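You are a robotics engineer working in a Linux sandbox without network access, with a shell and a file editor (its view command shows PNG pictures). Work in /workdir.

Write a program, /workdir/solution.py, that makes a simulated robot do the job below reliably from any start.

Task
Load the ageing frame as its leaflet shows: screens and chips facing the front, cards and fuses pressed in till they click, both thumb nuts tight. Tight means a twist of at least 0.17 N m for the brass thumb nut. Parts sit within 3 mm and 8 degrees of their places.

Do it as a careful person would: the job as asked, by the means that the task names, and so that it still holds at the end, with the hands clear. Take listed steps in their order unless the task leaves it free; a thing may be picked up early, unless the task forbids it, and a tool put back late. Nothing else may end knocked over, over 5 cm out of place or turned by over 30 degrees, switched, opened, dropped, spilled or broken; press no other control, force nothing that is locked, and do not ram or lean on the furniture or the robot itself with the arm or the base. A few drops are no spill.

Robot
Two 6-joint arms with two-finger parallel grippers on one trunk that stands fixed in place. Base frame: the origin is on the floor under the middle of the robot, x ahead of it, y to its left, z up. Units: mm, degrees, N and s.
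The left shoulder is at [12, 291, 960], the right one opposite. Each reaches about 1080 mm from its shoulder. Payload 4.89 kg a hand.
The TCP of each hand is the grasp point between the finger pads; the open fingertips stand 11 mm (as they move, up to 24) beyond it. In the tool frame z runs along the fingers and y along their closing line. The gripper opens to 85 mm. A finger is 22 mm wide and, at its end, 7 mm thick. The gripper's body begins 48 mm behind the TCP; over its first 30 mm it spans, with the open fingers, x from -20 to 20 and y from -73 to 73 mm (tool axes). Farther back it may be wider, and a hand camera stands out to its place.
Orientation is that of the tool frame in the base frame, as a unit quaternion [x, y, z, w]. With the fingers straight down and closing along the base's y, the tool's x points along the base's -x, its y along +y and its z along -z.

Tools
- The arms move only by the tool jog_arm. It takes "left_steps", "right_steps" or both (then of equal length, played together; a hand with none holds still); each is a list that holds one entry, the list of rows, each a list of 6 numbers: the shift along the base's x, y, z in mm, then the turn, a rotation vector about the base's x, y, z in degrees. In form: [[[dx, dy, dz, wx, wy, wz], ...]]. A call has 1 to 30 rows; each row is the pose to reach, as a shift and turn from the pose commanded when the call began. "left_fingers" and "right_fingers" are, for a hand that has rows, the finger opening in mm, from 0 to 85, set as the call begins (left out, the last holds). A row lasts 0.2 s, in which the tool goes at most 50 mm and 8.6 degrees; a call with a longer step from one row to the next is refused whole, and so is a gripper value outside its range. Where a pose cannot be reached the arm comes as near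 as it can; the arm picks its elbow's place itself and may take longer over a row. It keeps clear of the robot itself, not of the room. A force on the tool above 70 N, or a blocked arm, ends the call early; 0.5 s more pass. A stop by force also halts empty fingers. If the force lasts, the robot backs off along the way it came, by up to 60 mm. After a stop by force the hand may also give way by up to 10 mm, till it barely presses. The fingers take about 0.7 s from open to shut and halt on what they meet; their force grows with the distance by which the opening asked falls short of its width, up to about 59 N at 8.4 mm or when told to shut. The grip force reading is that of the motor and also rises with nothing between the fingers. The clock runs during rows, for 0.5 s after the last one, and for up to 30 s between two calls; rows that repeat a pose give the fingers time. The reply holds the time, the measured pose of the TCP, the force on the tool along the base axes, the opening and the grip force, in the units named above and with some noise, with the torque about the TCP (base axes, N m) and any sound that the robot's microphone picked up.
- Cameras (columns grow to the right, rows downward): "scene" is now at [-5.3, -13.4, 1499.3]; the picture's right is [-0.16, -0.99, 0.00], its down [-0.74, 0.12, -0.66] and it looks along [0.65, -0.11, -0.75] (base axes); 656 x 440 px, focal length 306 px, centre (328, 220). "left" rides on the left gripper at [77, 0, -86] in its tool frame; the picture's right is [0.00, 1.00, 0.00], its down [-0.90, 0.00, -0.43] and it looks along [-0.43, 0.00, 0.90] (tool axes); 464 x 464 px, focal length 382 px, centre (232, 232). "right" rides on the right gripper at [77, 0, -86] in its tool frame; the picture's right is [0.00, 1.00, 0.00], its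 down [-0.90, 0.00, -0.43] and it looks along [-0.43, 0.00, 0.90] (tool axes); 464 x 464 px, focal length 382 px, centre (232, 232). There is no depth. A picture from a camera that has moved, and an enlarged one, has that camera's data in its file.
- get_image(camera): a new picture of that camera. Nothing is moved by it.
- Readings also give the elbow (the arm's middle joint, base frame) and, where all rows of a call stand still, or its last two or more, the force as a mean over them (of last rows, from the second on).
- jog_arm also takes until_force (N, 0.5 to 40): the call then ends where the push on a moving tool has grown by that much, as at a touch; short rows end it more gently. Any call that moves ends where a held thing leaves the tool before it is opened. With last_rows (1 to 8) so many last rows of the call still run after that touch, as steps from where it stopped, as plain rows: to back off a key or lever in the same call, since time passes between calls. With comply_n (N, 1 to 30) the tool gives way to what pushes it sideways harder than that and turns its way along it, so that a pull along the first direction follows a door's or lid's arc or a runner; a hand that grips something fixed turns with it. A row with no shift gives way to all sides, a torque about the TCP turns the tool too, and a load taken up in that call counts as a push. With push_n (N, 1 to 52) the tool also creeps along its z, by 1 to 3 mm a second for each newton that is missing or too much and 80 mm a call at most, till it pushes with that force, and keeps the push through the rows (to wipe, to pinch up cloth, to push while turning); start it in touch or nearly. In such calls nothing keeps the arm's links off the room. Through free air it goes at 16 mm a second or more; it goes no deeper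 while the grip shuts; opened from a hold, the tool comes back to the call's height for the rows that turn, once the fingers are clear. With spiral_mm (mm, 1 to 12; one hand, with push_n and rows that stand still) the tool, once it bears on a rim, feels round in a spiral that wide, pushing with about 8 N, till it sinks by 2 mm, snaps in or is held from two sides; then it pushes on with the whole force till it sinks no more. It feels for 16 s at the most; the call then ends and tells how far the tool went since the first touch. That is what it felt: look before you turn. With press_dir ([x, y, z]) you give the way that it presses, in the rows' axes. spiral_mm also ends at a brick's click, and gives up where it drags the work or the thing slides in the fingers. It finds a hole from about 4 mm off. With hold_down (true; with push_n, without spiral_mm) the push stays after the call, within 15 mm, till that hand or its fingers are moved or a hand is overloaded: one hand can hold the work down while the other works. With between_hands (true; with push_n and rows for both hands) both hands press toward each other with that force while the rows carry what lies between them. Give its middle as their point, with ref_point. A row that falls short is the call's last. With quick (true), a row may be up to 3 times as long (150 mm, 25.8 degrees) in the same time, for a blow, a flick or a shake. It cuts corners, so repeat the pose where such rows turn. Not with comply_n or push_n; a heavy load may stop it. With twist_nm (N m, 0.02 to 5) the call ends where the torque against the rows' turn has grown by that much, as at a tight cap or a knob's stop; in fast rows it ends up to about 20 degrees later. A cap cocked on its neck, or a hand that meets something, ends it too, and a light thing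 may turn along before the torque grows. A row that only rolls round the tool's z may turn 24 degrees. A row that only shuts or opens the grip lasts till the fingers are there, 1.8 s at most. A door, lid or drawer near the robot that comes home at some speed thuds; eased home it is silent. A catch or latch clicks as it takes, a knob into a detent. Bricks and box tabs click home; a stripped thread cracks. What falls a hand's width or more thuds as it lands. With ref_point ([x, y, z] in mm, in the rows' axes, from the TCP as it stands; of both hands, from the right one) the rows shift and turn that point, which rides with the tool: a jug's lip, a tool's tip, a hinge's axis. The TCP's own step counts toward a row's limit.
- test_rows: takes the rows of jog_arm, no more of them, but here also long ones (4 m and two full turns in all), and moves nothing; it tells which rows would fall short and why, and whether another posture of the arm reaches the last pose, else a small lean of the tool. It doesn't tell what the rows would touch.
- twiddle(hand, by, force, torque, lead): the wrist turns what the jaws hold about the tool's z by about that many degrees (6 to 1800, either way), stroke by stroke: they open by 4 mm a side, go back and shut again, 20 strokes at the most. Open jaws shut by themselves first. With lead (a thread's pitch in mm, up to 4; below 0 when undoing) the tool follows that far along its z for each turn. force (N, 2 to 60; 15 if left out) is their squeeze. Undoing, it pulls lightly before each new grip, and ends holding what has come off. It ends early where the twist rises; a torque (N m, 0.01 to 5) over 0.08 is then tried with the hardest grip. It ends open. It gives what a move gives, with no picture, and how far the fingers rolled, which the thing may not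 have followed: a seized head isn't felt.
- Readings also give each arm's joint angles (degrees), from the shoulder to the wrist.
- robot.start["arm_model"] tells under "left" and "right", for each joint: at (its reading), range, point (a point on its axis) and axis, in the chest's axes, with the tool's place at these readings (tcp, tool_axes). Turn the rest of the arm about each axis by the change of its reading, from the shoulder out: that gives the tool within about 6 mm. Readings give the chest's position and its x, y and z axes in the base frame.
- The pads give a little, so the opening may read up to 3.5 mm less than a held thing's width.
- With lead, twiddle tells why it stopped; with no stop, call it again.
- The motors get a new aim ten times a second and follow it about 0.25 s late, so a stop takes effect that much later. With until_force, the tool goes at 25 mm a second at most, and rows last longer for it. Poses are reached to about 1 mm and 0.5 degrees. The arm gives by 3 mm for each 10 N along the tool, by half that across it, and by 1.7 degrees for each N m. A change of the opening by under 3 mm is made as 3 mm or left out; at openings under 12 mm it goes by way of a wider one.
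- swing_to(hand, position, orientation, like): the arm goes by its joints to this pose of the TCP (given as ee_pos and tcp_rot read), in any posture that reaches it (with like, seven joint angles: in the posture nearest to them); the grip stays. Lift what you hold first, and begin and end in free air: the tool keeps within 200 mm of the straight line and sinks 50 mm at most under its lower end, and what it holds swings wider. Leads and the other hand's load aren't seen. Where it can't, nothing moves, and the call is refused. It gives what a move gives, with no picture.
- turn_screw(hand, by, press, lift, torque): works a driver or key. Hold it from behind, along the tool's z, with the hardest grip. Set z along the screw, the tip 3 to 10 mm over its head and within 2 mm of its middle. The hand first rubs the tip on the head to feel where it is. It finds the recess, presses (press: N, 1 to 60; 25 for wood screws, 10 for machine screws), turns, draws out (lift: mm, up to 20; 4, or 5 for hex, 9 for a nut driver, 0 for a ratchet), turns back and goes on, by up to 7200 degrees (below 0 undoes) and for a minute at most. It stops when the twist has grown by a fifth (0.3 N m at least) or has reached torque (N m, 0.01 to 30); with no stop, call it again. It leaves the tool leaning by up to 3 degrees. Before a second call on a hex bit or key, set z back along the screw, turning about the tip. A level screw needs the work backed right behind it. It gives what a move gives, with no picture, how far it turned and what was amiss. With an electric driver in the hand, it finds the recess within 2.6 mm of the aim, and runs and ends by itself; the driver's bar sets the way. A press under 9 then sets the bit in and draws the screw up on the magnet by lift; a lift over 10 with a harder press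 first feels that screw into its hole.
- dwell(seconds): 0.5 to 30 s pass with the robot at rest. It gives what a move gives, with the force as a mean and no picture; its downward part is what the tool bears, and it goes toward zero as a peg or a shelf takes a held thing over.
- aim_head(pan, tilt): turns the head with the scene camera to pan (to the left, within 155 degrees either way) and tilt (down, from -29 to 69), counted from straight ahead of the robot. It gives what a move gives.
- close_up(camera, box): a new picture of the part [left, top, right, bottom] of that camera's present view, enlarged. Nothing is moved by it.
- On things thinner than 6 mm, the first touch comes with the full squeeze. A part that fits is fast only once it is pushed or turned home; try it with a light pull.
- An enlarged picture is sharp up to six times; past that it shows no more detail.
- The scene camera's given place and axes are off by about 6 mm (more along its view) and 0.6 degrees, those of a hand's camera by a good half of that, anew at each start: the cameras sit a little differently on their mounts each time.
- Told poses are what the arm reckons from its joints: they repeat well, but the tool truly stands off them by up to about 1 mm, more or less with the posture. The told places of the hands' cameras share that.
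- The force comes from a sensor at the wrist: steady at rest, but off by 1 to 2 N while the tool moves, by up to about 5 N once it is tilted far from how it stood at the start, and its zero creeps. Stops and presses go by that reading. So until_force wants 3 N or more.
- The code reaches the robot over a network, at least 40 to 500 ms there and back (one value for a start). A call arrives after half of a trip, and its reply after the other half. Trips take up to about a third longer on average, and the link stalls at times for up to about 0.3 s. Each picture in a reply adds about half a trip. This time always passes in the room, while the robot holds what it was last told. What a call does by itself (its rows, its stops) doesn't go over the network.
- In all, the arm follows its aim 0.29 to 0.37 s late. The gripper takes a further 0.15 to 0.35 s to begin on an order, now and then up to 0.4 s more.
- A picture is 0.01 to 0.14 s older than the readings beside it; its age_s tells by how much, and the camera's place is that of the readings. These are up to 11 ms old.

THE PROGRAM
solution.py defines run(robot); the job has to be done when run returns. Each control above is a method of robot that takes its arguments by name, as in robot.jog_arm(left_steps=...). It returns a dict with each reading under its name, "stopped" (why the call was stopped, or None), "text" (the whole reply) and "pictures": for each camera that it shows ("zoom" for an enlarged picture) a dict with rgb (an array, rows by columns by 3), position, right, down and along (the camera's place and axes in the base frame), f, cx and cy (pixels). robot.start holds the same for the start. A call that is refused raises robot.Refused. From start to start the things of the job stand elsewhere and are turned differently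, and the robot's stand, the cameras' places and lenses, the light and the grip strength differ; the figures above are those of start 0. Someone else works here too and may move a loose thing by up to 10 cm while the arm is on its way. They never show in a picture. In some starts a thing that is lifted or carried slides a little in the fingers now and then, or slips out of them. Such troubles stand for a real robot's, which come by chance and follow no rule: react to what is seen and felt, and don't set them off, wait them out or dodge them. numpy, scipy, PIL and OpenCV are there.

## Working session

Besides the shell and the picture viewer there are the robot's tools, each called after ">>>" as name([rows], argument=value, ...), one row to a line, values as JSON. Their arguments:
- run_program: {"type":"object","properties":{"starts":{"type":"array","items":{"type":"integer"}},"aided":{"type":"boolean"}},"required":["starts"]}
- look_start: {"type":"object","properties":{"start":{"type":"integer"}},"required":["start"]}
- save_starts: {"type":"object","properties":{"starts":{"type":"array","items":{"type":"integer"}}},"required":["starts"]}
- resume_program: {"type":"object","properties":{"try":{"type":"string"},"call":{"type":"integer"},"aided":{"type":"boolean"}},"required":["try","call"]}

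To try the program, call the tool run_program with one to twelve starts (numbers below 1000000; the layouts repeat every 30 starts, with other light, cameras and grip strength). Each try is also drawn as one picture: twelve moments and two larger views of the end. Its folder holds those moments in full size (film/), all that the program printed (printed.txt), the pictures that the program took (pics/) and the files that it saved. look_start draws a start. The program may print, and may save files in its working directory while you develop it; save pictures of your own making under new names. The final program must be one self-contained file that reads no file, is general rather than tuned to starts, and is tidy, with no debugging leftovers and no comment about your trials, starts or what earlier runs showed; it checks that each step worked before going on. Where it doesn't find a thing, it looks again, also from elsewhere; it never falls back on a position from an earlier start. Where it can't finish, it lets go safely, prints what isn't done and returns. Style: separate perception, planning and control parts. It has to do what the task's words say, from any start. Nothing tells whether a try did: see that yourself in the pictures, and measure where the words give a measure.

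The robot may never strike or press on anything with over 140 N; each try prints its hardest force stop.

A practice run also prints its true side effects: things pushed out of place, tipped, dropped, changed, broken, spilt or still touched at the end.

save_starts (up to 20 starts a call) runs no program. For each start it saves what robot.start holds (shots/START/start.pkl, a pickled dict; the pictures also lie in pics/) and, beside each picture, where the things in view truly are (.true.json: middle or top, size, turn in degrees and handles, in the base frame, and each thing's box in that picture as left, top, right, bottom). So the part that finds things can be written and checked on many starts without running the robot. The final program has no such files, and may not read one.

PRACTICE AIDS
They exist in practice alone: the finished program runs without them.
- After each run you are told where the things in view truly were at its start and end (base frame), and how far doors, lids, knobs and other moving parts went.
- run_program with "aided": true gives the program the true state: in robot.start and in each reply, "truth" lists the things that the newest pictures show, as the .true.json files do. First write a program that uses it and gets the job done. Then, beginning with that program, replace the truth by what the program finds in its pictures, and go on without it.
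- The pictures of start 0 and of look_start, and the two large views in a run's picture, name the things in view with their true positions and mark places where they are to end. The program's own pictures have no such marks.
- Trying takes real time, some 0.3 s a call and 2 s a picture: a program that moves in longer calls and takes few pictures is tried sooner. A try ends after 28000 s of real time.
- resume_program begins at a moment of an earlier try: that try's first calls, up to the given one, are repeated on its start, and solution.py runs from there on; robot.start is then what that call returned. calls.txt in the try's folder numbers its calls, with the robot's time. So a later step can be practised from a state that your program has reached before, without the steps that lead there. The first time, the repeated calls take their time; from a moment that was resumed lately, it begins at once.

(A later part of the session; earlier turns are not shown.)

```bash
cd /workdir && cat src/57_planner.py src/70_control.py src/74_station.py
```

```text
class Move:
    """One part's trip in one hand: to its seat, or, where seat is None, to a rest on the way."""

    def __init__(self, thing, arm, grip, target, seat, cost):
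        self.thing, self.arm, self.grip, self.target, self.seat, self.cost = thing, arm, grip, target, seat, cost


class Planner:
    """Chooses the arm, the grip and the rests for a part. Of the arms it needs only their kinematic chains."""

    RELAY_COST, SECOND_ARM_COST, FAILURE_COST = 6.0, 4.0, 4.0

    def __init__(self, bench, arms):
        self.bench, self.arms = bench, arms

    def holding_cost(self, arm, grip, pose, obstacles):
        """How awkward it is to hold a part at a pose with a grip; infinite where it is out of reach or too tight."""
        tool = pose @ grip.pose
        lean = 180.0 - tilt_of(tool)
        if lean > 62 or abs(tool[2, 1]) > 0.6:
            return np.inf
        hand = hand_solids(grip.opening)
        if clearance(carried(tool, finger_solids(grip.width) + hand), obstacles, 1.0) < 0.3:
            return np.inf
        way = [solid for height in (3, 15, 35) for solid in carried(over(tool, height), hand)]
        gap = clearance(way, obstacles, 3.0)
        joints = arm.chain.solve(tool) if gap > 0.5 else None
        if joints is None or arm.chain.solve(raised(tool, 35), relaxed=True) is None:
            return np.inf
        if clearance(arm.chain.solids(joints), obstacles, 5.0) < 5.0:
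            return np.inf
        camera_low = max(-tool[2, 0], 0.0)
        return lean / 12 + 3 * camera_low + (3.0 - gap) + max(0.0, 25 - joints[2]) / 12 + abs(joints[5]) / 400

    def holds(self, thing):
        """Each arm with each grip, and what that choice costs by itself."""
        return [(arm, grip, grip.cost + k * self.SECOND_ARM_COST + self.FAILURE_COST * thing.failed.count(grip))
                for k, arm in enumerate(self.arms) for grip in GRIPS[thing.kind]]

    def direct_move(self, things, seat):
        """The cheapest way to bring one of these parts to a seat in one go, or None."""
        best, least = None, np.inf
        for thing in things:
            obstacles = self.bench.obstacles([thing], unknown=True)
            for arm, grip, cost in self.holds(thing):
                cost += len(thing.failed)
                if cost + (180.0 - tilt_of(thing.pose @ grip.pose)) / 12 >= least:
                    continue
                cost += self.holding_cost(arm, grip, thing.pose, obstacles)
                for target in seat.poses(self.bench.frame) if cost < least else ():
                    total = cost + self.holding_cost(arm, grip, target, obstacles)
                    if total < least:
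                        best, least = Move(thing, arm, grip, target, seat, total), total
        return best

    def rests(self, thing):
        """Poses in which a part can be put down, to be taken again another way."""
        bench, kind = self.bench, thing.kind
        poses = [pose for _, pose in bench.holders if kind in CARDS and _ in (kind, PATTERN_CARD)]
        if kind is FUSE:
            lying = shift(z=2.6) @ turn(X * 90.0) @ shift(*-kind.middle)
            poses += [bench.frame @ shift(x, -45) @ turn(Z * yaw) @ lying for x in (-60, 0, 60) for yaw in (0, 45, -45)]
        if kind in (CRADLE, BAR, NUT):
            poses += [bench.ground @ shift(x, y) @ turn(Z * yaw)
                      for x, y in ((0, -140), (-90, -140), (90, -140), (-210, 70), (-210, 130), (0, 145))
                      for yaw in (0, 90, 180, -90)]
        others = [solid for other in bench.things if other is not thing for solid in other.solids()]
        fixed = bench.obstacles([thing], unknown=True)
        return [pose for pose in poses if clearance(carried(pose, kind.bulk), others, 5.0) >= 5.0
                and (kind in CARDS or clearance(carried(raised(pose, 1.0), kind.bulk), fixed, 1.0) > 0.5)]

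    def relayed_move(self, thing, seat):
        """The first move of the cheapest way to a seat by one or two rests, or None."""
        obstacles, holds = self.bench.obstacles([thing], unknown=True), self.holds(thing)
        seats = seat.poses(self.bench.frame)
        poses = [thing.pose] + self.rests(thing) + seats
        costs = np.array([[self.holding_cost(arm, grip, pose, obstacles) for arm, grip, _ in holds] for pose in poses])
        legs = costs[:, None] + costs[None] + [cost for _, _, cost in holds]
        to_go = legs.min(2)[:, -len(seats):].min(1)
        to_go = np.minimum(to_go, (legs.min(2) + to_go + self.RELAY_COST).min(1))
        totals = (legs[0] + to_go[:, None] + self.RELAY_COST + len(thing.failed))[1:-len(seats)]
        if not totals.size or totals.min() == np.inf:
            return None
        rest, hold = np.unravel_index(totals.argmin(), totals.shape)
        return Move(thing, *holds[hold][:2], poses[1 + rest], None, totals.min())

    def plan(self, seat):
        """The next move toward filling a seat, or None."""
        things = self.bench.loose(seat.kind)
        best = self.direct_move(things, seat)
        if best is None or best.cost > 2 * self.RELAY_COST + 4:
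            moves = [best] + [self.relayed_move(thing, seat) for thing in things]
            best = min((move for move in moves if move), key=lambda move: move.cost, default=None)
        return best

    def is_free(self, arm, pose, opening):
        """Whether a hand can stand at a pose with room to spare."""
        joints = arm.chain.solve(pose, relaxed=True)
        return joints is not None and clearance(carried(pose, hand_solids(opening)) + arm.chain.solids(joints),
                                                self.bench.obstacles(unknown=True), 8.0) >= 8.0

    def sighting(self, arm, tool, kind):
        """Pose near a grip, and opening, from which the hand's camera sees the part well."""
        back = 190 if kind is BAR else 55
        aside = shift(*carry(self.bench.frame, -45 * Y) - self.bench.frame[:3, 3]) if kind is DISPLAY else np.eye(4)
        for distance, rise in ((back, 0), (back, 20), (55, 20), (45, 40), (20, 60), (0, 60), (0, 90)):
            pose = aside @ raised(hover_pose(tool, distance), rise)
            if self.is_free(arm, pose, WIDE_OPEN):
                return pose, WIDE_OPEN
        return over(tool, 35), None

    def lookouts(self, point, distance, spins, camera_seats):
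        """Arms and poses from which a hand's camera looks at a point, the handiest first."""
        for arm, lean, spin in itertools.product(self.arms, (0, 15, 30), spins):
            pose = viewpoint(arm.chain, camera_seats[arm], point, yaw_of(self.bench.frame) + spin, lean, distance)
            if self.is_free(arm, pose, WIDE_OPEN):
                yield arm, pose

    def press_grip(self, arm, thing, pose):
        """The handiest way to set the shut fingers on top of a part, or None."""
        obstacles = self.bench.obstacles([thing], unknown=True)
        grips = [Grip((0, 0, thing.kind.height), spin, lean, -11 * np.sin(np.radians(abs(lean))), 0, 0)
                 for spin in FACES + EDGES for lean in LEANS[:5]]
        costs = [self.holding_cost(arm, grip, pose, obstacles) for grip in grips]
        return grips[int(np.argmin(costs))] if min(costs) < np.inf else None
# ======================================================================================================
# Control
# ======================================================================================================

class Link:
    """The robot's controls, with its newest readings and the number of clicks heard so far."""

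    def __init__(self, robot):
        self.robot, self.readings = robot, dict(robot.start)
        self.clicks = 0

    def call(self, control, **arguments):
        reply = getattr(self.robot, control)(**arguments)
        self.readings.update(reply)
        self.clicks += sum(line.startswith("heard") and ("snap" in line or "click" in line)
                           for line in reply["text"].splitlines())
        return reply


class Arm:
    """One arm. bias corrects its told poses, so that both arms agree on where the frame is."""

    RUN_UP = np.array([3.0, 3.0, 3.0, 1.2, 1.2, 1.2])

    def __init__(self, link, side):
        self.link, self.side = link, side
        self.chain = Chain(link.readings, side)
        self.bias = np.eye(4)

    def reading(self, name):
        return np.array(self.link.readings[f"{self.side}_{name}"], float)

    @property
    def pose(self):
        pose = shift(*self.reading("ee_pos"))
        pose[:3, :3] = Rotation.from_quat(self.reading("tcp_rot")).as_matrix()
        return self.bias @ pose

    @property
    def width(self):
        return float(self.reading("grip_width"))

    def solids(self):
        joints = self.reading("joint angles")[self.chain.used]
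        return carried(self.pose, hand_solids(self.width)) + self.chain.solids(joints)

    def play(self, poses, opening=None, **options):
        """Runs through poses, one row each, and gives the last reply."""
        if opening is not None:
            options[f"{self.side}_fingers"] = round(float(np.clip(opening, 0, WIDE_OPEN)), 1)
        origin = self.pose
        for first in range(0, len(poses), 30):
            part = poses[first:first + 30]
            rows = [step_between(origin, pose).round(3).tolist() for pose in part]
            reply = self.link.call("jog_arm", **{f"{self.side}_steps": [rows]}, **options)
            origin = part[-1]
            if reply["stopped"] or length(step_between(self.pose, origin)) > 20:
                break
        return reply

    def follow(self, poses, opening=None):
        """Runs through poses in free air. Tells whether it arrived."""
        reply = self.play(poses + poses[-1:], opening)
        return not reply["stopped"] and length(step_between(self.pose, poses[-1])) < 5.0

    def move(self, pose, stride, opening=None):
        return self.follow(paced([self.pose, pose], stride), opening)

    def settle(self, pose):
        """Comes to a pose as exactly as it can. The arm skips or rounds very short steps, so it takes a run-up."""
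        for _ in range(3):
            self.follow(paced([self.pose, stepped(pose, self.RUN_UP)], 8.0) + [pose])
            miss = step_between(self.pose, pose)
            log('settle', miss)  #dev
            if length(miss[:2]) < 0.3 and length(miss[3:]) < 0.4:
                break

    def feel(self, pose, force, stride):
        """Moves straight to a pose, but stops at a touch. Tells whether it was stopped."""
        return bool(self.play(paced([self.pose, pose], stride), until_force=force)["stopped"])

    def press(self, force, **options):
        """Pushes straight down with a force. The push stays till ease is called."""
        self.play([self.pose] * 4, push_n=force, press_dir=[0, 0, -1], **options)

    def ease(self):
        """Takes a push back."""
        for _ in range(3):
            if self.reading("ft_force")[2] > 5.0:
                self.press(2)

    def set_fingers(self, opening):
        self.play([self.pose], opening)
        return self.width


class Camera:
    """The scene camera, or the one on an arm. mount corrects its told place."""

    def __init__(self, link, name, arms, arm=None):
        self.link, self.name, self.arms, self.arm = link, name, arms, arm
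        self.whole = View(link.readings["pictures"][name])
        self.seat = inverse(arm.pose) @ self.whole.told if arm else self.whole.told
        self.mount = None

    def look(self, points=None, margin=1.0, tiles=1):
        """A new picture. With points it is enlarged round them; it may be put together from tiles x tiles."""
        pose = self.arm.pose @ self.seat if self.arm else self.seat
        size, zoom, middle = self.whole.size, 1.0, self.whole.centre
        if points is not None:
            pixels = self.whole.project(points, pose if self.mount is None else pose @ self.mount) + 0.5
            zoom = min(6.0 / tiles, float(np.min(size / (margin * np.ptp(pixels, axis=0) + 1))))
            middle = (pixels.min(0) + pixels.max(0)) / 2
        if max(zoom, 1.0) * tiles < 1.15:
            picture = self.link.call("get_image", camera=self.name)["pictures"][self.name]
        else:
            extent = size / max(zoom, 1.0)
            corner = np.clip(middle - extent / 2, 0, size - extent)
            boxes = [np.r_[corner + extent * cell / tiles, corner + extent * np.add(cell, 1) / tiles]
                     for cell in itertools.product(range(tiles), repeat=2)]
            picture = stitched([self.link.call("close_up", camera=self.name, box=each.round(3).tolist())
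                                ["pictures"]["zoom"] for each in boxes])
        return View(picture, self.mount, [solid for arm in self.arms for solid in arm.solids()],
                    self.arm.bias if self.arm else None)
class Trouble(Exception):
    """Something that the job can't get past."""


class Station:
    """The robot at the bench: it takes its hands about, and keeps what is known of the bench up to date."""

    def __init__(self, robot):
        self.link = Link(robot)
        self.arms = [Arm(self.link, side) for side in ("right", "left")]
        self.scene = Camera(self.link, "scene", self.arms)
        self.cameras = {arm: Camera(self.link, arm.side, self.arms, arm) for arm in self.arms}
        self.bench = self.planner = None

    def travel(self, arm, pose, opening=None, load=(), but=(), stride=45.0):
        """Takes a hand to a pose, over whatever is in the way. Tells whether it arrived."""
        carrying = hand_solids(arm.width) + list(load) + ([] if opening is None else hand_solids(opening))
        obstacles = self.bench.obstacles(but, unknown=True) if self.bench else []
        route = find_route(arm.chain, arm.pose, pose, carrying, obstacles)
        if route is None:
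            log('NO ROUTE', arm.side, pose[:3, 3])  #dev
            return False
        up, across, down = paced(route[0], 20.0), paced(route[1], stride), paced(route[2], 20.0)
        if opening and clearance(carried(arm.pose, hand_solids(opening)), obstacles) < 10 and opening > arm.width + 3:
            return arm.follow(up) and arm.follow(across + across[-1:] + down, opening)
        return arm.follow(up + up[-1:] + across + across[-1:] + down, opening)

    def park(self, arms):
        for arm in arms:
            pose = shift(380, np.copysign(400, arm.chain.points[0, 1]), 1100) @ FINGERS_DOWN
            if length(step_between(arm.pose, pose)) > 10 and not self.travel(arm, pose):
                arm.move(raised(arm.pose, 80), 15)
                self.travel(arm, pose)

    def call_up(self, arm):
        """Makes an arm ready for work, with the other one out of its way."""
        self.park([other for other in self.arms if other is not arm])
        if self.cameras[arm].mount is None:
            fit = self.calibrate(arm, self.socket_views(arm), (1, 1, 0.7, 0.15))
            arm.bias = self.bench.frame @ inverse(fit.pose)

    def socket_views(self, arm):
        """Pictures of the frame's sockets from several sides."""
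        camera, frame, views = self.cameras[arm], self.bench.frame, []
        target = carry(frame, (6, 43, 0))
        for spin, least_lean, distance in ((0, 0, 210), (90, 0, 250), (180, 0, 210), (180, 25, 210)):
            for lean in range(least_lean, 41, 10):
                pose = viewpoint(arm.chain, camera.seat, target, yaw_of(frame) + spin, lean, distance)
                if arm.chain.solve(pose) is not None and self.travel(arm, pose, WIDE_OPEN):
                    views.append(camera.look())
                    break
        return views

    def calibrate(self, arm, views, frame_spread):
        """Finds the place of an arm's camera, and the frame as that arm reckons."""
        hiding = carried(self.bench.frame, STUDS) + [solid for thing in self.bench.things for solid in thing.solids()]
        fit, self.cameras[arm].mount = calibrate_on_frame(views, self.bench.frame, frame_spread, (4, 0.5), hiding)
        log('calibrated', arm.side, fit.pose[:3, 3], yaw_of(fit.pose), fit.values, fit.support)  #dev
        return fit

    def feel_top(self, arm, spot):
        """Height of a surface, by a light touch with the shut fingers; None if it isn't near where it was seen."""
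        tool = spot @ FINGERS_DOWN @ shift(z=-tip_reach(0))
        if not self.travel(arm, raised(tool, 40), 0):
            return None
        arm.set_fingers(0)
        touched = arm.feel(raised(tool, 6), 4, 4.0) or arm.feel(raised(tool, -4), 4, 1.0)
        if touched:
            arm.press(6)
        off = arm.pose[2, 3] - tool[2, 3]
        log('feel top', touched, off)  #dev
        arm.move(raised(arm.pose, 30), 8)
        return spot[2, 3] + off if touched and abs(off) < 2.5 else None

    def set_up(self):
        """Finds the frame, first with the scene camera and then with a hand's, and calibrates both on it."""
        self.park(self.arms)
        view = self.scene.look()
        frame, score = find_frame([view], view.on_plane(view.centre, BENCH_HEIGHT + FRAME_HEIGHT), 399,
                                  range(-90, 91, 3), 3.0)
        view = self.scene.look(carry(frame, FRAME_BODY), 1.25)
        rough, score = find_frame([view], frame[:3, 3], 24, yaw_of(frame) + np.arange(-4, 4.1), 1.5)
        log('frame', rough[:3, 3], yaw_of(rough), score)  #dev
        if score < 0.5:
            raise Trouble("the frame wasn't found")
        self.bench = bench = Bench(rough)
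        self.planner = Planner(bench, self.arms)
        views = self.socket_views(self.arms[0])
        bench.frame, _ = find_frame(views, rough[:3, 3], 39, yaw_of(rough) + np.arange(-2, 2.1), 1.5)
        fit = self.calibrate(self.arms[0], views, (10, 10, 3, 1.5))
        if fit.support < 0.6:
            raise Trouble("the frame's sockets weren't made out")
        bench.frame = fit.pose
        top = self.feel_top(self.arms[0], bench.frame @ shift(0, -45))
        if top is not None:
            bench.frame = raised(bench.frame, top - bench.frame[2, 3])
            bench.frame = self.calibrate(self.arms[0], views, (3, 3, 0.05, 1.0)).pose
        apart = (bench.frame - rough)[:3, 3] @ view.told[:3, :3]
        _, self.scene.mount = calibrate_on_frame([view], bench.frame, (0.01,) * 4, (6, 0.6),
                                                 carried(bench.frame, STUDS), apart)

    def survey(self):
        """Finds the loose parts anew with the scene camera, and those that it misses with a hand's."""
        self.park(self.arms)
        bench = self.bench
        view = self.scene.look(carry(bench.ground, bench.AREA), tiles=2)
        if bench.leaflet is None:
            bench.leaflet = find_leaflet(view, bench)
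        bench.update(view, [kind for kind in KINDS if kind is not FUSE])
        if bench.fuse_rack is None:
            self.locate_fuse_rack(view)
        bench.update(view, [FUSE])
        self.search()
        bench.surveyed = True

    def locate_fuse_rack(self, view):
        """Looks closely at the places where the scene camera shows something like the fuses' rack."""
        bench = self.bench
        for rough in fuse_rack_candidates(view, bench):
            views = []
            for spins in ((0, 180), (90, -90)):
                camera = self.look_at(rough[:3, 3], 230, spins)
                if camera:
                    views.append(camera.look())
            fit = refine_fuse_rack(views, rough, bench.obstacles())
            log('rack', bench.local(fit.pose[:3, 3]), fit.values, fit.support)  #dev
            if fit.support > 0.45:
                bench.fuse_rack = fit.pose
                return

    def look_at(self, point, distance, spins=(0, 90, -90, 180)):
        """Brings a hand's camera to bear on a point, and gives that camera, or None."""
        seats = {arm: camera.seat for arm, camera in self.cameras.items()}
        for arm, pose in self.planner.lookouts(point, distance, spins, seats):
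            self.call_up(arm)
            if self.travel(arm, pose, WIDE_OPEN):
                return self.cameras[arm]
        return None

    def search(self):
        """Looks over the bench with a hand's camera till no part is missing."""
        bench = self.bench
        spots = sorted(carry(bench.ground, box((-260, -20, 220), (-110, 110), [0])),
                       key=lambda spot: length(spot - bench.last_loss))
        for spins, spot in itertools.product(((0, 90, -90, 180), (180, -90, 90)), spots):
            if not bench.missing():
                break
            log('search', [kind.name for kind in bench.missing()], bench.local(spot))  #dev
            camera = self.look_at(spot, 380, spins)
            if camera:
                bench.update(camera.look(tiles=2), bench.missing())

    def inspect(self, camera, thing):
        """Takes a close picture of a part and corrects its pose by it. Tells whether it was there."""
        bench, kind = self.bench, thing.kind
        view = camera.look(surroundings(thing, 16))
        hiding = bench.obstacles([thing])
        fit = resting_pose([view], kind, thing.pose, hiding)
        if thing.views and length(carry(fit.pose, kind.middle) - thing.middle) < 4:
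            fit = resting_pose([view] + thing.views[-2:], kind, fit.pose, hiding)
        else:
            thing.views = []
        log('inspect', kind.name, len(thing.views), show(self, fit.pose), 'moved', step_between(thing.pose, fit.pose), fit.support, fit.count)  #dev
        if fit.support < 0.5:
            bench.lose(thing)
            bench.update(camera.look(tiles=2))
            return False
        thing.pose = bench.settled(kind, fit.pose)
        if thing.lies:
            thing.views.append(view)
        bench.note_holder(thing)
        return True

    def study(self, thing):
        """Looks at a lying part from two sides, since it may lean on something."""
        for spins in ((0, 180), (90, -90)):
            camera = self.look_at(thing.middle, 200, spins)
            if camera and not self.inspect(camera, thing):
                return
        thing.studied = True
```

```bash
cd /workdir && cat src/76_trip.py src/80_job.py dev_wrap.py build.py off.py lg.sh pic.py
```

```text
class Mishap(Exception):
    """A move went wrong, or doesn't suit any more; the job looks again and plans anew."""


class Trip:
    """Carries out one move: takes the part, brings it to its target and leaves it there."""

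    TIGHT = 0.25
    RETRY_SHIFTS = ((0, 0), (0, 0), (0.9, 0), (-0.9, 0), (0, 0.9), (0, -0.9))

    def __init__(self, station, move):
        self.station, self.bench, self.planner = station, station.bench, station.planner
        self.thing, self.kind, self.arm, self.grip = move.thing, move.thing.kind, move.arm, move.grip
        self.target, self.seat = move.target, move.seat
        self.camera = station.cameras[self.arm]
        self.held = None
        self.first_click = None

    def run(self):
        self.station.call_up(self.arm)
        self.sight()
        origin = self.thing.pose
        self.take()
        if self.seat and self.set_in():
            self.let_go()
            self.confirm()
        elif self.seat or not self.put_down(self.target):
            if not self.put_down(origin):
                raise Trouble(f"a {self.kind.name} couldn't be put back")
            self.fail("it didn't go in")

    def fail(self, reason):
        self.thing.failed.append(self.grip)
        raise Mishap(reason)

    def go_to_sighting(self, pose):
        place, opening = self.planner.sighting(self.arm, pose @ self.grip.pose, self.kind)
        return self.station.travel(self.arm, place, opening or self.grip.opening)

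    def sight(self):
        """Looks at the part from near its grip, and makes sure that the grip still suits."""
        if not self.go_to_sighting(self.thing.pose):
            self.fail("there is no way to it")
        if not self.station.inspect(self.camera, self.thing):
            raise Mishap("it isn't there any more")
        obstacles = self.bench.obstacles([self.thing], unknown=True)
        if self.planner.holding_cost(self.arm, self.grip, self.thing.pose, obstacles) == np.inf:
            raise Mishap("the grip doesn't suit")

    def take(self):
        arm, grip, thing = self.arm, self.grip, self.thing
        tool = thing.pose @ grip.pose
        if not self.station.travel(arm, over(tool, 30), grip.opening):
            self.fail("there is no way to it")
        arm.settle(over(tool, 30))
        thing.views = []
        for height, stride in ((6, 4.0), (-2.5 * grip.by_touch, 1.0)):
            if arm.feel(over(arm.pose, over(tool, height)[2, 3] - arm.pose[2, 3]), 4, stride):
                break
        short = arm.pose[2, 3] - tool[2, 3]
        gripped = short < 1.5 and abs(arm.set_fingers(0) - grip.width) < 2.0
        slack = inverse(arm.pose) @ tool
        log('take', short, arm.width, slack[:3, 3], rotvec_of(slack))  #dev
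        if not gripped:
            self.let_go()
            thing.studied = False
            self.fail("the fingers didn't get hold of it")
        self.held = nudge(np.r_[slack[:3, 3], rotvec_of(slack)] * (1, 0, 1, 0, 1, 0)) @ inverse(grip.pose)
        self.lift(14)

    @property
    def part(self):
        """The held part's pose."""
        return self.arm.pose @ self.held

    def height_over(self, pose):
        return self.part[2, 3] - pose[2, 3]

    def lift(self, height):
        self.arm.ease()
        self.arm.move(raised(self.arm.pose, height), 4)
        self.check_hold()

    def check_hold(self):
        if self.arm.width < 0.5 * self.grip.width or self.arm.width < self.grip.width - 3:
            self.thing.pose = self.part
            self.bench.lose(self.thing)
            self.held = None
            self.arm.ease()
            self.arm.move(raised(self.arm.pose, 40), 10, self.grip.opening)
            raise Mishap("it slipped out of the fingers")

    def hover_height(self, pose, entry):
        """The least height over a pose at which the hand and the part have room to move sideways."""
        solids = hand_solids(self.arm.width) + carried(self.held, self.kind.bulk)
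        obstacles = self.bench.obstacles([self.thing])
        for height in entry + np.arange(8, 60, 6):
            if clearance(carried(raised(pose, height) @ inverse(self.held), solids), obstacles) >= 6.0:
                return height
        return entry + 8

    def bring(self, pose, height):
        """Carries the part to a height over a pose. Tells whether it arrived."""
        tool = raised(pose, height) @ inverse(self.held)
        arrived = (length(step_between(self.arm.pose, tool)) < 6
                   or self.station.travel(self.arm, tool, stride=35, load=carried(self.held, self.kind.bulk),
                                          but=[self.thing]))
        self.check_hold()
        return arrived

    def look_in_hand(self):
        """Measures how the part sits in the fingers. Gives the hand's picture."""
        arm, thing = self.arm, self.thing
        thing.pose = self.part
        points = surroundings(thing, 14)
        views = [self.camera.look(points), self.station.scene.look(points, 1.3)]
        fit = held_pose(views, self.kind, arm.pose, self.held, self.grip.width, self.bench.obstacles([thing]))
        log('in hand', fit.values, fit.support, fit.count)  #dev
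        if fit.support > 0.4:
            thing.pose, self.held = fit.pose, inverse(arm.pose) @ fit.pose
        return views[0]

    def approach(self, pose, entry):
        """Lines the part up over a pose and lowers it till it touches. Tells whether it got there."""
        arm, bench = self.arm, self.bench
        hover = self.hover_height(pose, entry)
        if not self.bring(pose, hover):
            return False
        view = self.look_in_hand()
        if self.kind is FUSE or self.kind in CARDS:
            frame = frame_as_seen(view, bench.frame, [each for thing in bench.things for each in thing.solids()])
            log('frame as seen', frame.values, frame.support, frame.count)  #dev
            if frame.support > 0.7 and frame.count > 40:
                pose = frame.pose @ inverse(bench.frame) @ pose
        arm.settle(raised(pose, hover) @ inverse(self.held))
        log('above', show(self.station, self.part))  #dev
        for height, stride in ((entry + 2.5, 3.0), (-3.0, 1.0)):
            if arm.feel(raised(arm.pose, height - self.height_over(pose)), 4, stride):
                break
        log('contact', show(self.station, self.part))  #dev
        self.check_hold()
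        return True

    def back_out(self, pose, entry):
        self.lift(max(self.hover_height(pose, entry) - self.height_over(pose), 3.0))

    def lies_at(self, pose, height):
        """Whether a new look shows the held part in line with a pose, and no higher over it than this."""
        self.look_in_hand()
        off = step_between(pose, self.part)
        log('lies at', off)  #dev
        return length(off[:2]) < 2.5 and -2.5 < off[2] < height and length(off[3:]) < 6.0

    @property
    def clicked(self):
        return self.station.link.clicks > self.first_click

    def set_in(self):
        """Brings the part home in its seat. Tells whether it went in."""
        drive = self.push_in if self.seat.clicks else self.screw_down if self.kind is NUT else self.slip_in
        self.first_click = self.station.link.clicks
        for aside in self.RETRY_SHIFTS:
            if self.approach(shift(*self.bench.frame[:3, :2] @ aside) @ self.target, self.seat.entry):
                if drive(self.target, self.seat.entry):
                    return True
            self.back_out(self.target, self.seat.entry)
        return False

    def push_in(self, pose, entry):
        """Pushes a card or a fuse into its socket. Tells whether it is in, with or without its click."""
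        arm = self.arm
        for force in (12, 25, 50):
            if not self.clicked and (force < 20 or self.height_over(pose) < entry - 0.9):
                arm.press(force)
                log('push', force, show(self.station, self.part))  #dev
        arm.ease()
        log('eased', show(self.station, self.part))  #dev
        self.check_hold()
        return self.clicked or (self.height_over(pose) < entry - 2.5 and self.lies_at(pose, entry - 2.5))

    def find_opening(self, pose, entry):
        """Feels round for the hole or slot if the part bears on its rim."""
        if self.height_over(pose) > entry - 2.0:
            self.arm.press(10, spiral_mm=2.5)
            self.arm.ease()
            log('spiral', show(self.station, self.part))  #dev
            self.check_hold()

    def slip_in(self, pose, entry):
        """Lets a part down onto its pins or into its slot. Tells whether it is down."""
        self.find_opening(pose, entry)
        if self.height_over(pose) > 1.5:
            self.arm.feel(raised(self.arm.pose, -3 - self.height_over(pose)), 8, 1.0)
            log('deeper', show(self.station, self.part))  #dev
            self.check_hold()
        return self.lies_at(pose, 2.0)

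    def screw_down(self, pose, entry):
        """Runs a nut down its stud. Tells whether it is tight."""
        self.find_opening(pose, entry)
        if self.height_over(pose) > entry - 2.0:
            return False
        for _ in range(6):
            reply = self.station.link.call("twiddle", hand=self.arm.side, by=1800, force=20, torque=self.TIGHT, lead=1)
            log('twiddle', reply['stopped'], show(self.station, self.part))  #dev
            if reply["stopped"]:
                break
        return True

    def put_down(self, pose):
        """Leaves the part at a rest, or where it came from. Tells whether it did."""
        entry = 8.0 if stands_in_holder(self.kind, pose) else 0.0
        for _ in range(3):
            if self.approach(pose, max(entry, 4.0)) and (self.slip_in(pose, entry) if entry else True):
                self.thing.pose = self.bench.settled(self.kind, self.part)
                self.thing.studied = self.height_over(pose) < 1.5 and not self.seat
                self.let_go()
                return True
            self.back_out(pose, entry)
        return False

    def let_go(self):
        self.arm.ease()
        self.arm.set_fingers(self.grip.opening)
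        self.held = None
        self.arm.move(over(self.arm.pose, 25), 6)

    def press_home(self):
        """Presses on the part's top with the shut fingers till it clicks. Tells whether it is home."""
        arm, pose = self.arm, self.thing.pose
        grip = self.planner.press_grip(arm, self.thing, pose)
        if grip is None or not self.station.travel(arm, raised(pose, 20) @ grip.pose, 0):
            return False
        arm.settle(raised(pose, 15) @ grip.pose)
        home = (self.target @ grip.pose)[2, 3]
        if arm.feel(raised(arm.pose, home - 2 - arm.pose[2, 3]), 5, 1.5):
            for force in (30, 52):
                if not self.clicked:
                    arm.press(force)
            arm.ease()
        proud = arm.pose[2, 3] - home
        log('pressed home', self.clicked, proud)  #dev
        arm.move(raised(arm.pose, 25), 6)
        return self.clicked or abs(proud) < 1.0

    def confirm(self):
        """Looks whether the part sits in its seat, and presses it home if it hasn't clicked yet."""
        thing, kind, bench = self.thing, self.kind, self.bench
        thing.pose = self.target
        self.go_to_sighting(self.target)
        view = self.camera.look(surroundings(thing, 16))
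        fit = refine_part([view], kind, self.target, self.target @ shift(*kind.middle), (3, 2, 3, 2, 4, 1.5),
                          bench.obstacles([thing]))
        off = step_between(self.target, fit.pose)
        log('seated', show(self.station, fit.pose), fit.support, truth_near(self.station, thing))  #dev
        if fit.support < 0.72:
            bench.lose(thing)
            raise Mishap("it isn't in its seat")
        thing.pose = fit.pose
        in_line = length(off[:2]) < 3.0 and length(off[3:]) < 7.0
        if not (in_line and ((self.clicked or self.press_home()) if self.seat.clicks else off[2] < 3.0)):
            self.fail("it doesn't sit right")
        thing.pose, thing.fitted, self.seat.thing = self.target, True, thing
# ======================================================================================================
# The job
# ======================================================================================================

class Job:
    MOVES_PER_SEAT = 14

    def __init__(self, robot):
        self.station = Station(robot)
        self.seats = leaflet_steps()

    def next_move(self, seat):
        """Plans the next move for a seat, after a new look at the bench if a part is missing or nothing suits."""
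        station = self.station
        for second_look in (False, True):
            if second_look or (station.bench.missing() and not station.bench.surveyed):
                station.survey()
            move = station.planner.plan(seat)
            doubtful = [move.thing] if move else station.bench.loose(seat.kind)
            for thing in doubtful:
                if thing.lies and not thing.studied:
                    station.study(thing)
                    return None
            if move:
                return move
        raise Trouble(f"no part for {seat.name} was found within reach")

    def fill(self, seat):
        for _ in range(self.MOVES_PER_SEAT):
            dump_state(self)  #dev
            move = self.next_move(seat)
            dump_state(self)  #dev
            try:
                if move:
                    log('MOVE', seat.name, 'seat' if move.seat else ('rest', show(self.station, move.target)), move.arm.side, move.grip.label, move.cost, 'from', show(self.station, move.thing.pose))  #dev
                    Trip(self.station, move).run()
            except Mishap as mishap:
                print(f"{seat.name}: {mishap}")
                log('MISHAP', seat.name, str(mishap))  #dev
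            if seat.thing:
                return
        raise Trouble(f"{seat.name} couldn't be fitted")

    def run(self):
        self.station.set_up()
        for seat in self.seats:
            self.fill(seat)
        self.station.park(self.station.arms)


def run(robot):
    robot = Logged(robot)  #dev
    job = Job(robot)
    try:
        job.run()
    except (Trouble, robot.Refused) as trouble:
        print(f"Stopped: {trouble}")
        log('STOPPED', str(trouble))  #dev
    undone = [seat.name for seat in job.seats if not seat.thing]
    print("Not done: " + ", ".join(undone) if undone else "The frame is loaded.")
import pickle, time, os, sys, traceback
np.set_printoptions(precision=2, suppress=True, linewidth=200)
DEV = {'n': 0, 't': 0.0, 'file': None, 'echo': False}
def _fmt(a):
    if isinstance(a, (float, np.floating)): return f'{a:.2f}'
    if isinstance(a, dict): return '{' + ', '.join(f'{k}:{_fmt(v)}' for k, v in a.items()) + '}'
    if isinstance(a, (list, tuple)): return '(' + ', '.join(_fmt(v) for v in a) + ')'
    return str(a)
def log(*a):
    line = f"[{DEV['n']} {DEV['t']:.0f}s] " + ' '.join(_fmt(x) for x in a)
    if DEV['echo']: print(line)
    elif DEV['file']: DEV['file'].write(line + '\n'); DEV['file'].flush()
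def _bare(r):
    r = dict(r); r['pictures'] = {k: {a: b for a, b in p.items() if a != 'rgb'} for k, p in (r.get('pictures') or {}).items()}
    return r
def show(station, p):
    q = inverse(station.bench.frame) @ p
    return np.r_[q[:3, 3], rotvec_of(q)]
def truth_near(station, thing):
    T = [t for t in station.link.readings.get('truth', []) if length(np.array(t['centre']) - thing.middle) < 32 and thing.kind.name.split()[-1] in t['name']]
    return [(station.bench.local(t['centre']), t['foot_top_z'], t['yaw'], t['tilt']) for t in T]
_SKIP = ('time_s', 'left_', 'right_', 'chest', 'head pan')
class Logged:
    def __init__(self, robot, first=0):
        self.robot, self.start, self.Refused = robot, robot.start, robot.Refused
        DEV['n'] = first; DEV['file'] = open('log.txt', 'w'); self.out = open('replies.pkl', 'wb')
        pickle.dump((first, 'start', {}, _bare(robot.start)), self.out)
    def __getattr__(self, name):
        def call(**kw):
            try: r = getattr(self.robot, name)(**kw)
            except self.Refused as e:
                log('REFUSED', name, e); raise
            DEV['n'] += 1; DEV['t'] = r.get('time_s', DEV['t'])
            pickle.dump((DEV['n'], name, kw, _bare(r)), self.out); self.out.flush()
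            words = ' | '.join(l for l in r['text'].splitlines() if l.strip() and not l.startswith(_SKIP) and 'joints allow' not in l).replace('the force on the tool changed by as much as was asked; the commanded pose now lies on the row\'s line, as far along as the tool got', 'touch')
            if name not in ('get_image', 'close_up'):
                side = kw.get('hand') or ('left' if 'left_steps' in kw else 'right')
                opts = {k: v for k, v in kw.items() if not k.endswith('_steps')}
                rows = kw.get(side + '_steps', [[]])[0]
                log('  >', name, side[0], len(rows), opts, np.array(r[side + '_ee_pos']), 'F', np.array(r[side + '_ft_force']), 'M', np.array(r[side + '_moment']), 'w', r[side + '_grip_width'], 'g', r[side + '_gripper_force'], words[:400])
            return r
        return call
def dump_state(job):
    st, b = job.station, job.station.bench
    if not DEV['file'] or b is None: return
    state = dict(frame=b.frame, rack=b.fuse_rack, leaflet=b.leaflet, holders=[(k.name, p) for k, p in b.holders], surveyed=b.surveyed,
                 things=[(t.kind.name, t.pose, t.fitted, t.studied) for t in b.things],
                 seats=[None if s.thing is None else b.things.index(s.thing) for s in job.seats],
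                 cams=[(c.mount, c.seat) for c in [st.scene] + list(st.cameras.values())], bias=[a.bias for a in st.arms])
    with open('states.pkl', 'ab') as f: pickle.dump((DEV['n'], state), f)
def states_of(run):
    import glob
    r, _, s = str(run).partition(':'); out = {}
    with open(glob.glob(f'/workdir/runs/{int(r):03d}_start{s or "*"}')[0] + '/states.pkl', 'rb') as f:
        while True:
            try: n, state = pickle.load(f); out[n] = state
            except EOFError: return out
def load_state(job, run, n):
    states = states_of(run); state = states[max(k for k in states if k <= n)]
    st = job.station; kinds = {k.name: k for k in KINDS}
    b = st.bench = Bench(state['frame']); st.planner = Planner(b, st.arms)
    b.fuse_rack, b.leaflet, b.surveyed = state['rack'], state['leaflet'], state['surveyed']
    b.holders = [(kinds[k], p) for k, p in state['holders']]
    for k, p, fitted, studied in state['things']:
        t = Thing(kinds[k], p); t.fitted, t.studied = fitted, studied; b.things.append(t)
    for s, k in zip(job.seats, state['seats']): s.thing = None if k is None else b.things[k]
    for c, (mount, seat) in zip([st.scene] + list(st.cameras.values()), state['cams']): c.mount, c.seat = mount, seat
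    for a, bias in zip(st.arms, state['bias']): a.bias = bias
def resumed(robot, run, n):
    import glob, json
    from PIL import Image
    r, _, s = str(run).partition(':'); folder = glob.glob(f'/workdir/runs/{int(r):03d}_start{s or "*"}')[0]
    first = pickle.load(open(folder + '/replies.pkl', 'rb'))[3]
    start = dict(first); start.update({k: v for k, v in robot.start.items() if k not in ('pictures', 'arm_model')})
    start['pictures'] = {k: dict(p, rgb=np.full((440, 656, 3) if k == 'scene' else (464, 464, 3), 128, np.uint8)) for k, p in first['pictures'].items()}
    robot = Logged(robot, n); robot.start = start
    job = Job(robot); load_state(job, run, n)
    return job
import glob,sys
def source(dev=True):
    s='\n\n'.join(open(f).read() for f in sorted(glob.glob('/workdir/src/*.py')))
    if dev: return s+'\n\n'+open('/workdir/dev_wrap.py').read()
    return ''.join(l for l in s.splitlines(True) if not l.rstrip().endswith('#dev'))
if __name__=='__main__':
    final='--final' in sys.argv
    s=source(not final)
    for extra in sys.argv[1:]:
        if not extra.startswith('--'): s+='\n\n'+open(extra).read()
    open('/workdir/solution.py','w').write(s); compile(s,'solution.py','exec'); print(len(s.splitlines()),'lines')
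"""exec(open('off.py').read()): the program's names plus replay helpers."""
import sys; sys.path.insert(0,'/workdir')
import build,replay,dev
exec(build.source()); DEV['echo']=True
Logged=lambda r,*a:r
VIEWS={}
_look=Camera.look
def _spy(self,*a,**k):
    v=_look(self,*a,**k); VIEWS[self.link.robot.dev.get('n')]=v; DEV['n']=self.link.robot.dev.get('n'); return v
Camera.look=_spy
class Still:
    """A robot that stands at one call of a logged try."""
    def __init__(s,run): s.R=replay.replies(run); s.by={n:(name,kw,r) for n,name,kw,r in s.R}; s.start=replay.full(s.R[0][3]); s.dev={}
def view_at(still,job,n,cam,parts=1):
    for k in sorted(still.by):
        if k<=n: job.link.readings.update(still.by[k][2])
    ps=[replay.picture(list(still.by[k][2]['pictures'].values())[0]) for k in range(n-parts+1,n+1)]
    return View(stitched(ps) if parts>1 else ps[0],cam.mount,[s for a in job.arms for s in a.solids()])
def station_of(run):
    """The station after its set-up in a logged try, and that try's calls."""
    e=DEV['echo']; DEV['echo']=False
    job=Job(replay.Replay(run)); job.station.set_up(); job.station.survey(); DEV['echo']=e
    return job.station, Still(run)
def seen(st,S,n,cam='right',parts=1):
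    return view_at(S,st,n,st.scene if cam=='scene' else [c for c in st.cameras.values() if c.name==cam][0],parts)
def at(st,six): return st.bench.frame@nudge(np.array(six,float))
def dry(st,verbose=True):
    """Plans the whole job on the bench as known, as if every move worked."""
    import time,copy
    out=[]
    for seat in leaflet_steps():
        for _ in range(5):
            t=time.time(); m=st.planner.plan(seat); t=time.time()-t
            if m is None: print('  NONE',seat.name,[st.bench.local(x.middle).round() for x in st.bench.loose(seat.kind)]); break
            if verbose or not m.seat or m.cost>6: print(' ',seat.name,'seat' if m.seat else ('rest',show(st,m.target).round()),m.arm.side,_fmt(m.grip.label),round(m.cost,1),'from',st.bench.local(m.thing.middle).round(),f'{t:.1f}s')
            m.thing.pose=m.target
            if m.seat: m.thing.fitted=True; break
#!/bin/bash
# lg.sh run:start from to [width]: the log between two calls; Q=1 leaves out the robot's calls
r=${1%%:*}; s=${1##*:}; [ "$r" = "$1" ] && s='*'
awk -v a=$2 -v b=$3 '{n=substr($1,2)+0; if ($1 !~ /^\[/ || (n>=a && n<=b)) print}' /workdir/runs/$(printf %03d $r)_start$s/log.txt | ( [ -n "$Q" ] && grep -v '\]  *> ' || cat ) | sed 's/jog_arm //; s/\(right\|left\)_fingers/f/; s/\.00\b//g; s/  */ /g; s/press_dir:(0, 0, -1)//' | cut -c1-${4:-200}
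import sys,replay
from sheet import sheet
# pic.py run cols size call call ... : contact sheet of the pictures of these calls -> tmp/a.png
R={n:r for n,name,kw,r in replay.replies(sys.argv[1])}
ns=[int(a) for a in sys.argv[4:]]
fs=[(n,p['file']) for n in ns for p in R[n]['pictures'].values()]
sheet([f for n,f in fs],'tmp/a.png',int(sys.argv[2]),int(sys.argv[3]) or None,[str(n) for n,f in fs])
```

```bash
cd /workdir && cat replay.py dev.py sheet.py tmp/t5.py; ls runs/018_start4 runs/018_start4/film; ls tmp | head -80; ls shots/4
```

```text
"""Offline access to a logged try: replies with pictures, and a robot that replays them."""
import pickle,glob,json,numpy as np
from PIL import Image
def replies(run):
    r,_,s=str(run).partition(':'); run=glob.glob(f'/workdir/runs/{int(r):03d}_start{s or "*"}')[0]
    out=[]
    with open(run+'/replies.pkl','rb') as f:
        while True:
            try: out.append(pickle.load(f))
            except Exception: break
    files=sorted(glob.glob(run+'/pics/*.png'))
    n=sum(len(r['pictures']) for _,name,_,r in out[1:])
    it=iter(files[len(files)-n:] if n else [])
    for k,(_,name,kw,r) in enumerate(out):
        for cam,p in r['pictures'].items():
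            p['file']=f'{run}/pics/000_{cam}.png' if k==0 else next(it)
    return out
def picture(p):
    p=dict(p); p['rgb']=np.array(Image.open(p['file']).convert('RGB')); return p
def full(r):
    r=dict(r); r['pictures']={k:picture(p) for k,p in r['pictures'].items()}; return r
class Ended(BaseException): pass
class Replay:
    class Refused(Exception): pass
    def __init__(s,run,stop=None):
        s.log=replies(run); s.start=full(s.log[0][3]); s.k=0; s.stop=stop; s.dev={}
    def __getattr__(s,name):
        def call(**kw):
            s.k+=1
            if s.k>=len(s.log) or s.log[s.k][1]!=name or (s.stop and s.log[s.k][0]>s.stop): raise Ended(s.k,name)
            s.dev['n']=s.log[s.k][0]
            return full(s.log[s.k][3])
        return call
import json,glob,numpy as np,cv2
from PIL import Image
from scipy.spatial.transform import Rotation as Rot
U=np.array([1,-1,0])/2**.5; V=np.array([1,1,0])/2**.5; Z=np.array([0,0,1.])
def load(f):
    f=f.replace('.png','').replace('.json','')
    c=json.load(open(f+'.json')); c['rgb']=np.array(Image.open(f+'.png').convert('RGB'))
    for k in ('position','right','down','along'): c[k]=np.array(c[k],float)
    return c
def proj(c,P):
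    d=np.asarray(P,float)-c['position']; z=d@c['along']
    return np.stack([c['cx']+c['f']*(d@c['right'])/z,c['cy']+c['f']*(d@c['down'])/z],-1)
def rectify(c,o,a,b,ra,rb,s):
    A,B=np.meshgrid(np.arange(ra[0],ra[1],1/s),np.arange(rb[1],rb[0],-1/s))
    q=proj(c,np.array(o)+A[...,None]*a+B[...,None]*b).astype(np.float32)-.5
    return cv2.remap(c['rgb'],q[...,0],q[...,1],cv2.INTER_CUBIC)
def grid(im,ra,rb,s,step=10,lab=20):
    im=im.copy()
    for a in range(int(np.ceil(ra[0]/step))*step,int(ra[1]),step):
        x=int(round((a-ra[0])*s)); cv2.line(im,(x,0),(x,8),(255,0,0),1)
        if a%lab==0: cv2.putText(im,str(a),(x-8,20),0,.35,(255,0,0),1)
        for b in range(int(np.ceil(rb[0]/step))*step,int(rb[1]),step):
            y=int(round((rb[1]-b)*s)); cv2.circle(im,(x,y),1,(255,0,255),-1)
    for b in range(int(np.ceil(rb[0]/step))*step,int(rb[1]),step):
        y=int(round((rb[1]-b)*s)); cv2.line(im,(0,y),(8,y),(255,0,0),1)
        if b%lab==0: cv2.putText(im,str(b),(10,y+4),0,.35,(255,0,0),1)
    return im
def save(im,f='tmp/a.png'): Image.fromarray(im).save(f)
def draw(view,solids,col=(255,255,0),im=None,k=2,hiding=(),G=None):
    if im is None: im=cv2.resize(np.clip(view.rgb*min(3,150/np.percentile(view.rgb,70)),0,255).astype(np.uint8),None,fx=k,fy=k,interpolation=cv2.INTER_CUBIC)
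    for s in solids:
        c=(np.clip(view.hull(s)[1],-3000,3000)+.5)*k-.5
        cv2.polylines(im,[np.round(c*16).astype(np.int32)],True,col,1,cv2.LINE_AA,4)
    return im
def tile(ims,cols,f='tmp/a.png',rot=True):
    ims=[np.ascontiguousarray(i[::-1,::-1]) if rot else i for i in ims]
    h=max(i.shape[0] for i in ims); w=max(i.shape[1] for i in ims)
    S=np.zeros((h*((len(ims)+cols-1)//cols),w*cols,3),np.uint8)
    for k,i in enumerate(ims): S[k//cols*h:k//cols*h+i.shape[0],k%cols*w:k%cols*w+i.shape[1]]=i
    save(S,f)
import sys
from PIL import Image, ImageDraw
def sheet(files,out,cols,size=None,labels=None):
    ims=[Image.open(f).convert('RGB') if isinstance(f,str) else f for f in files]
    if size: ims=[i.resize((size,int(i.height*size/i.width)),Image.LANCZOS) for i in ims]
    w=max(i.width for i in ims);h=max(i.height for i in ims)
    rows=(len(ims)+cols-1)//cols
    S=Image.new('RGB',(w*cols,h*rows))
    for k,i in enumerate(ims):
        S.paste(i,(k%cols*w,k//cols*h))
        t=labels[k] if labels else (files[k].split('/')[-1] if isinstance(files[k],str) else str(k))
        ImageDraw.Draw(S).text((k%cols*w+3,k//cols*h+3),t,fill=(255,0,0))
    S.save(out)
if __name__=='__main__':
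    sheet(sys.argv[4:],sys.argv[1],int(sys.argv[2]),int(sys.argv[3]) or None)
exec(open('/workdir/off.py').read())
st,S=station_of('18:4'); DEV['echo']=False
b=st.bench
import pickle
c=[t for t in b.things if t.kind is CRADLE]
for t in b.things: print(t.kind.name, show(st,t.pose))
t=[t for t in c if abs(b.local(t.middle)[0])<150 and b.local(t.middle)[1]>90][0]
seats=leaflet_steps()
for s in seats:
    if s.kind in (CRADLE,DISPLAY): continue
    th=b.loose(s.kind)[0]; th.pose=b.frame@s.place; th.fitted=True
for o in c:
    if o is not t: b.things.remove(o)
obs=b.obstacles([t],unknown=True)
for arm,grip,cost in st.planner.holds(t):
    if arm.side!='right': continue
    tool=t.pose@grip.pose
    print(_fmt(grip.label), round(clearance(carried(tool,finger_solids(grip.width)+hand_solids(grip.opening)),obs),1), round(clearance(carried(tool,finger_solids(grip.opening)),obs),1), st.planner.holding_cost(arm,grip,t.pose,obs))
runs/018_start4:
calls.txt
film
film.png
log.txt
pics
printed.txt
replies.pkl
solution.py

runs/018_start4/film:
00_0s.png
01_37s.png
02_73s.png
03_114s.png
04_170s.png
05_215s.png
06_298s.png
07_369s.png
08_511s.png
09_845s.png
10_960s.png
11_1085s.png
a.png
b.png
exp1.py
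g.py
p1.py
t.py
t1.py
t2.py
t3.py
t4.py
t5.py
v1.py
x0.py
x1.py
pics
start.pkl
```

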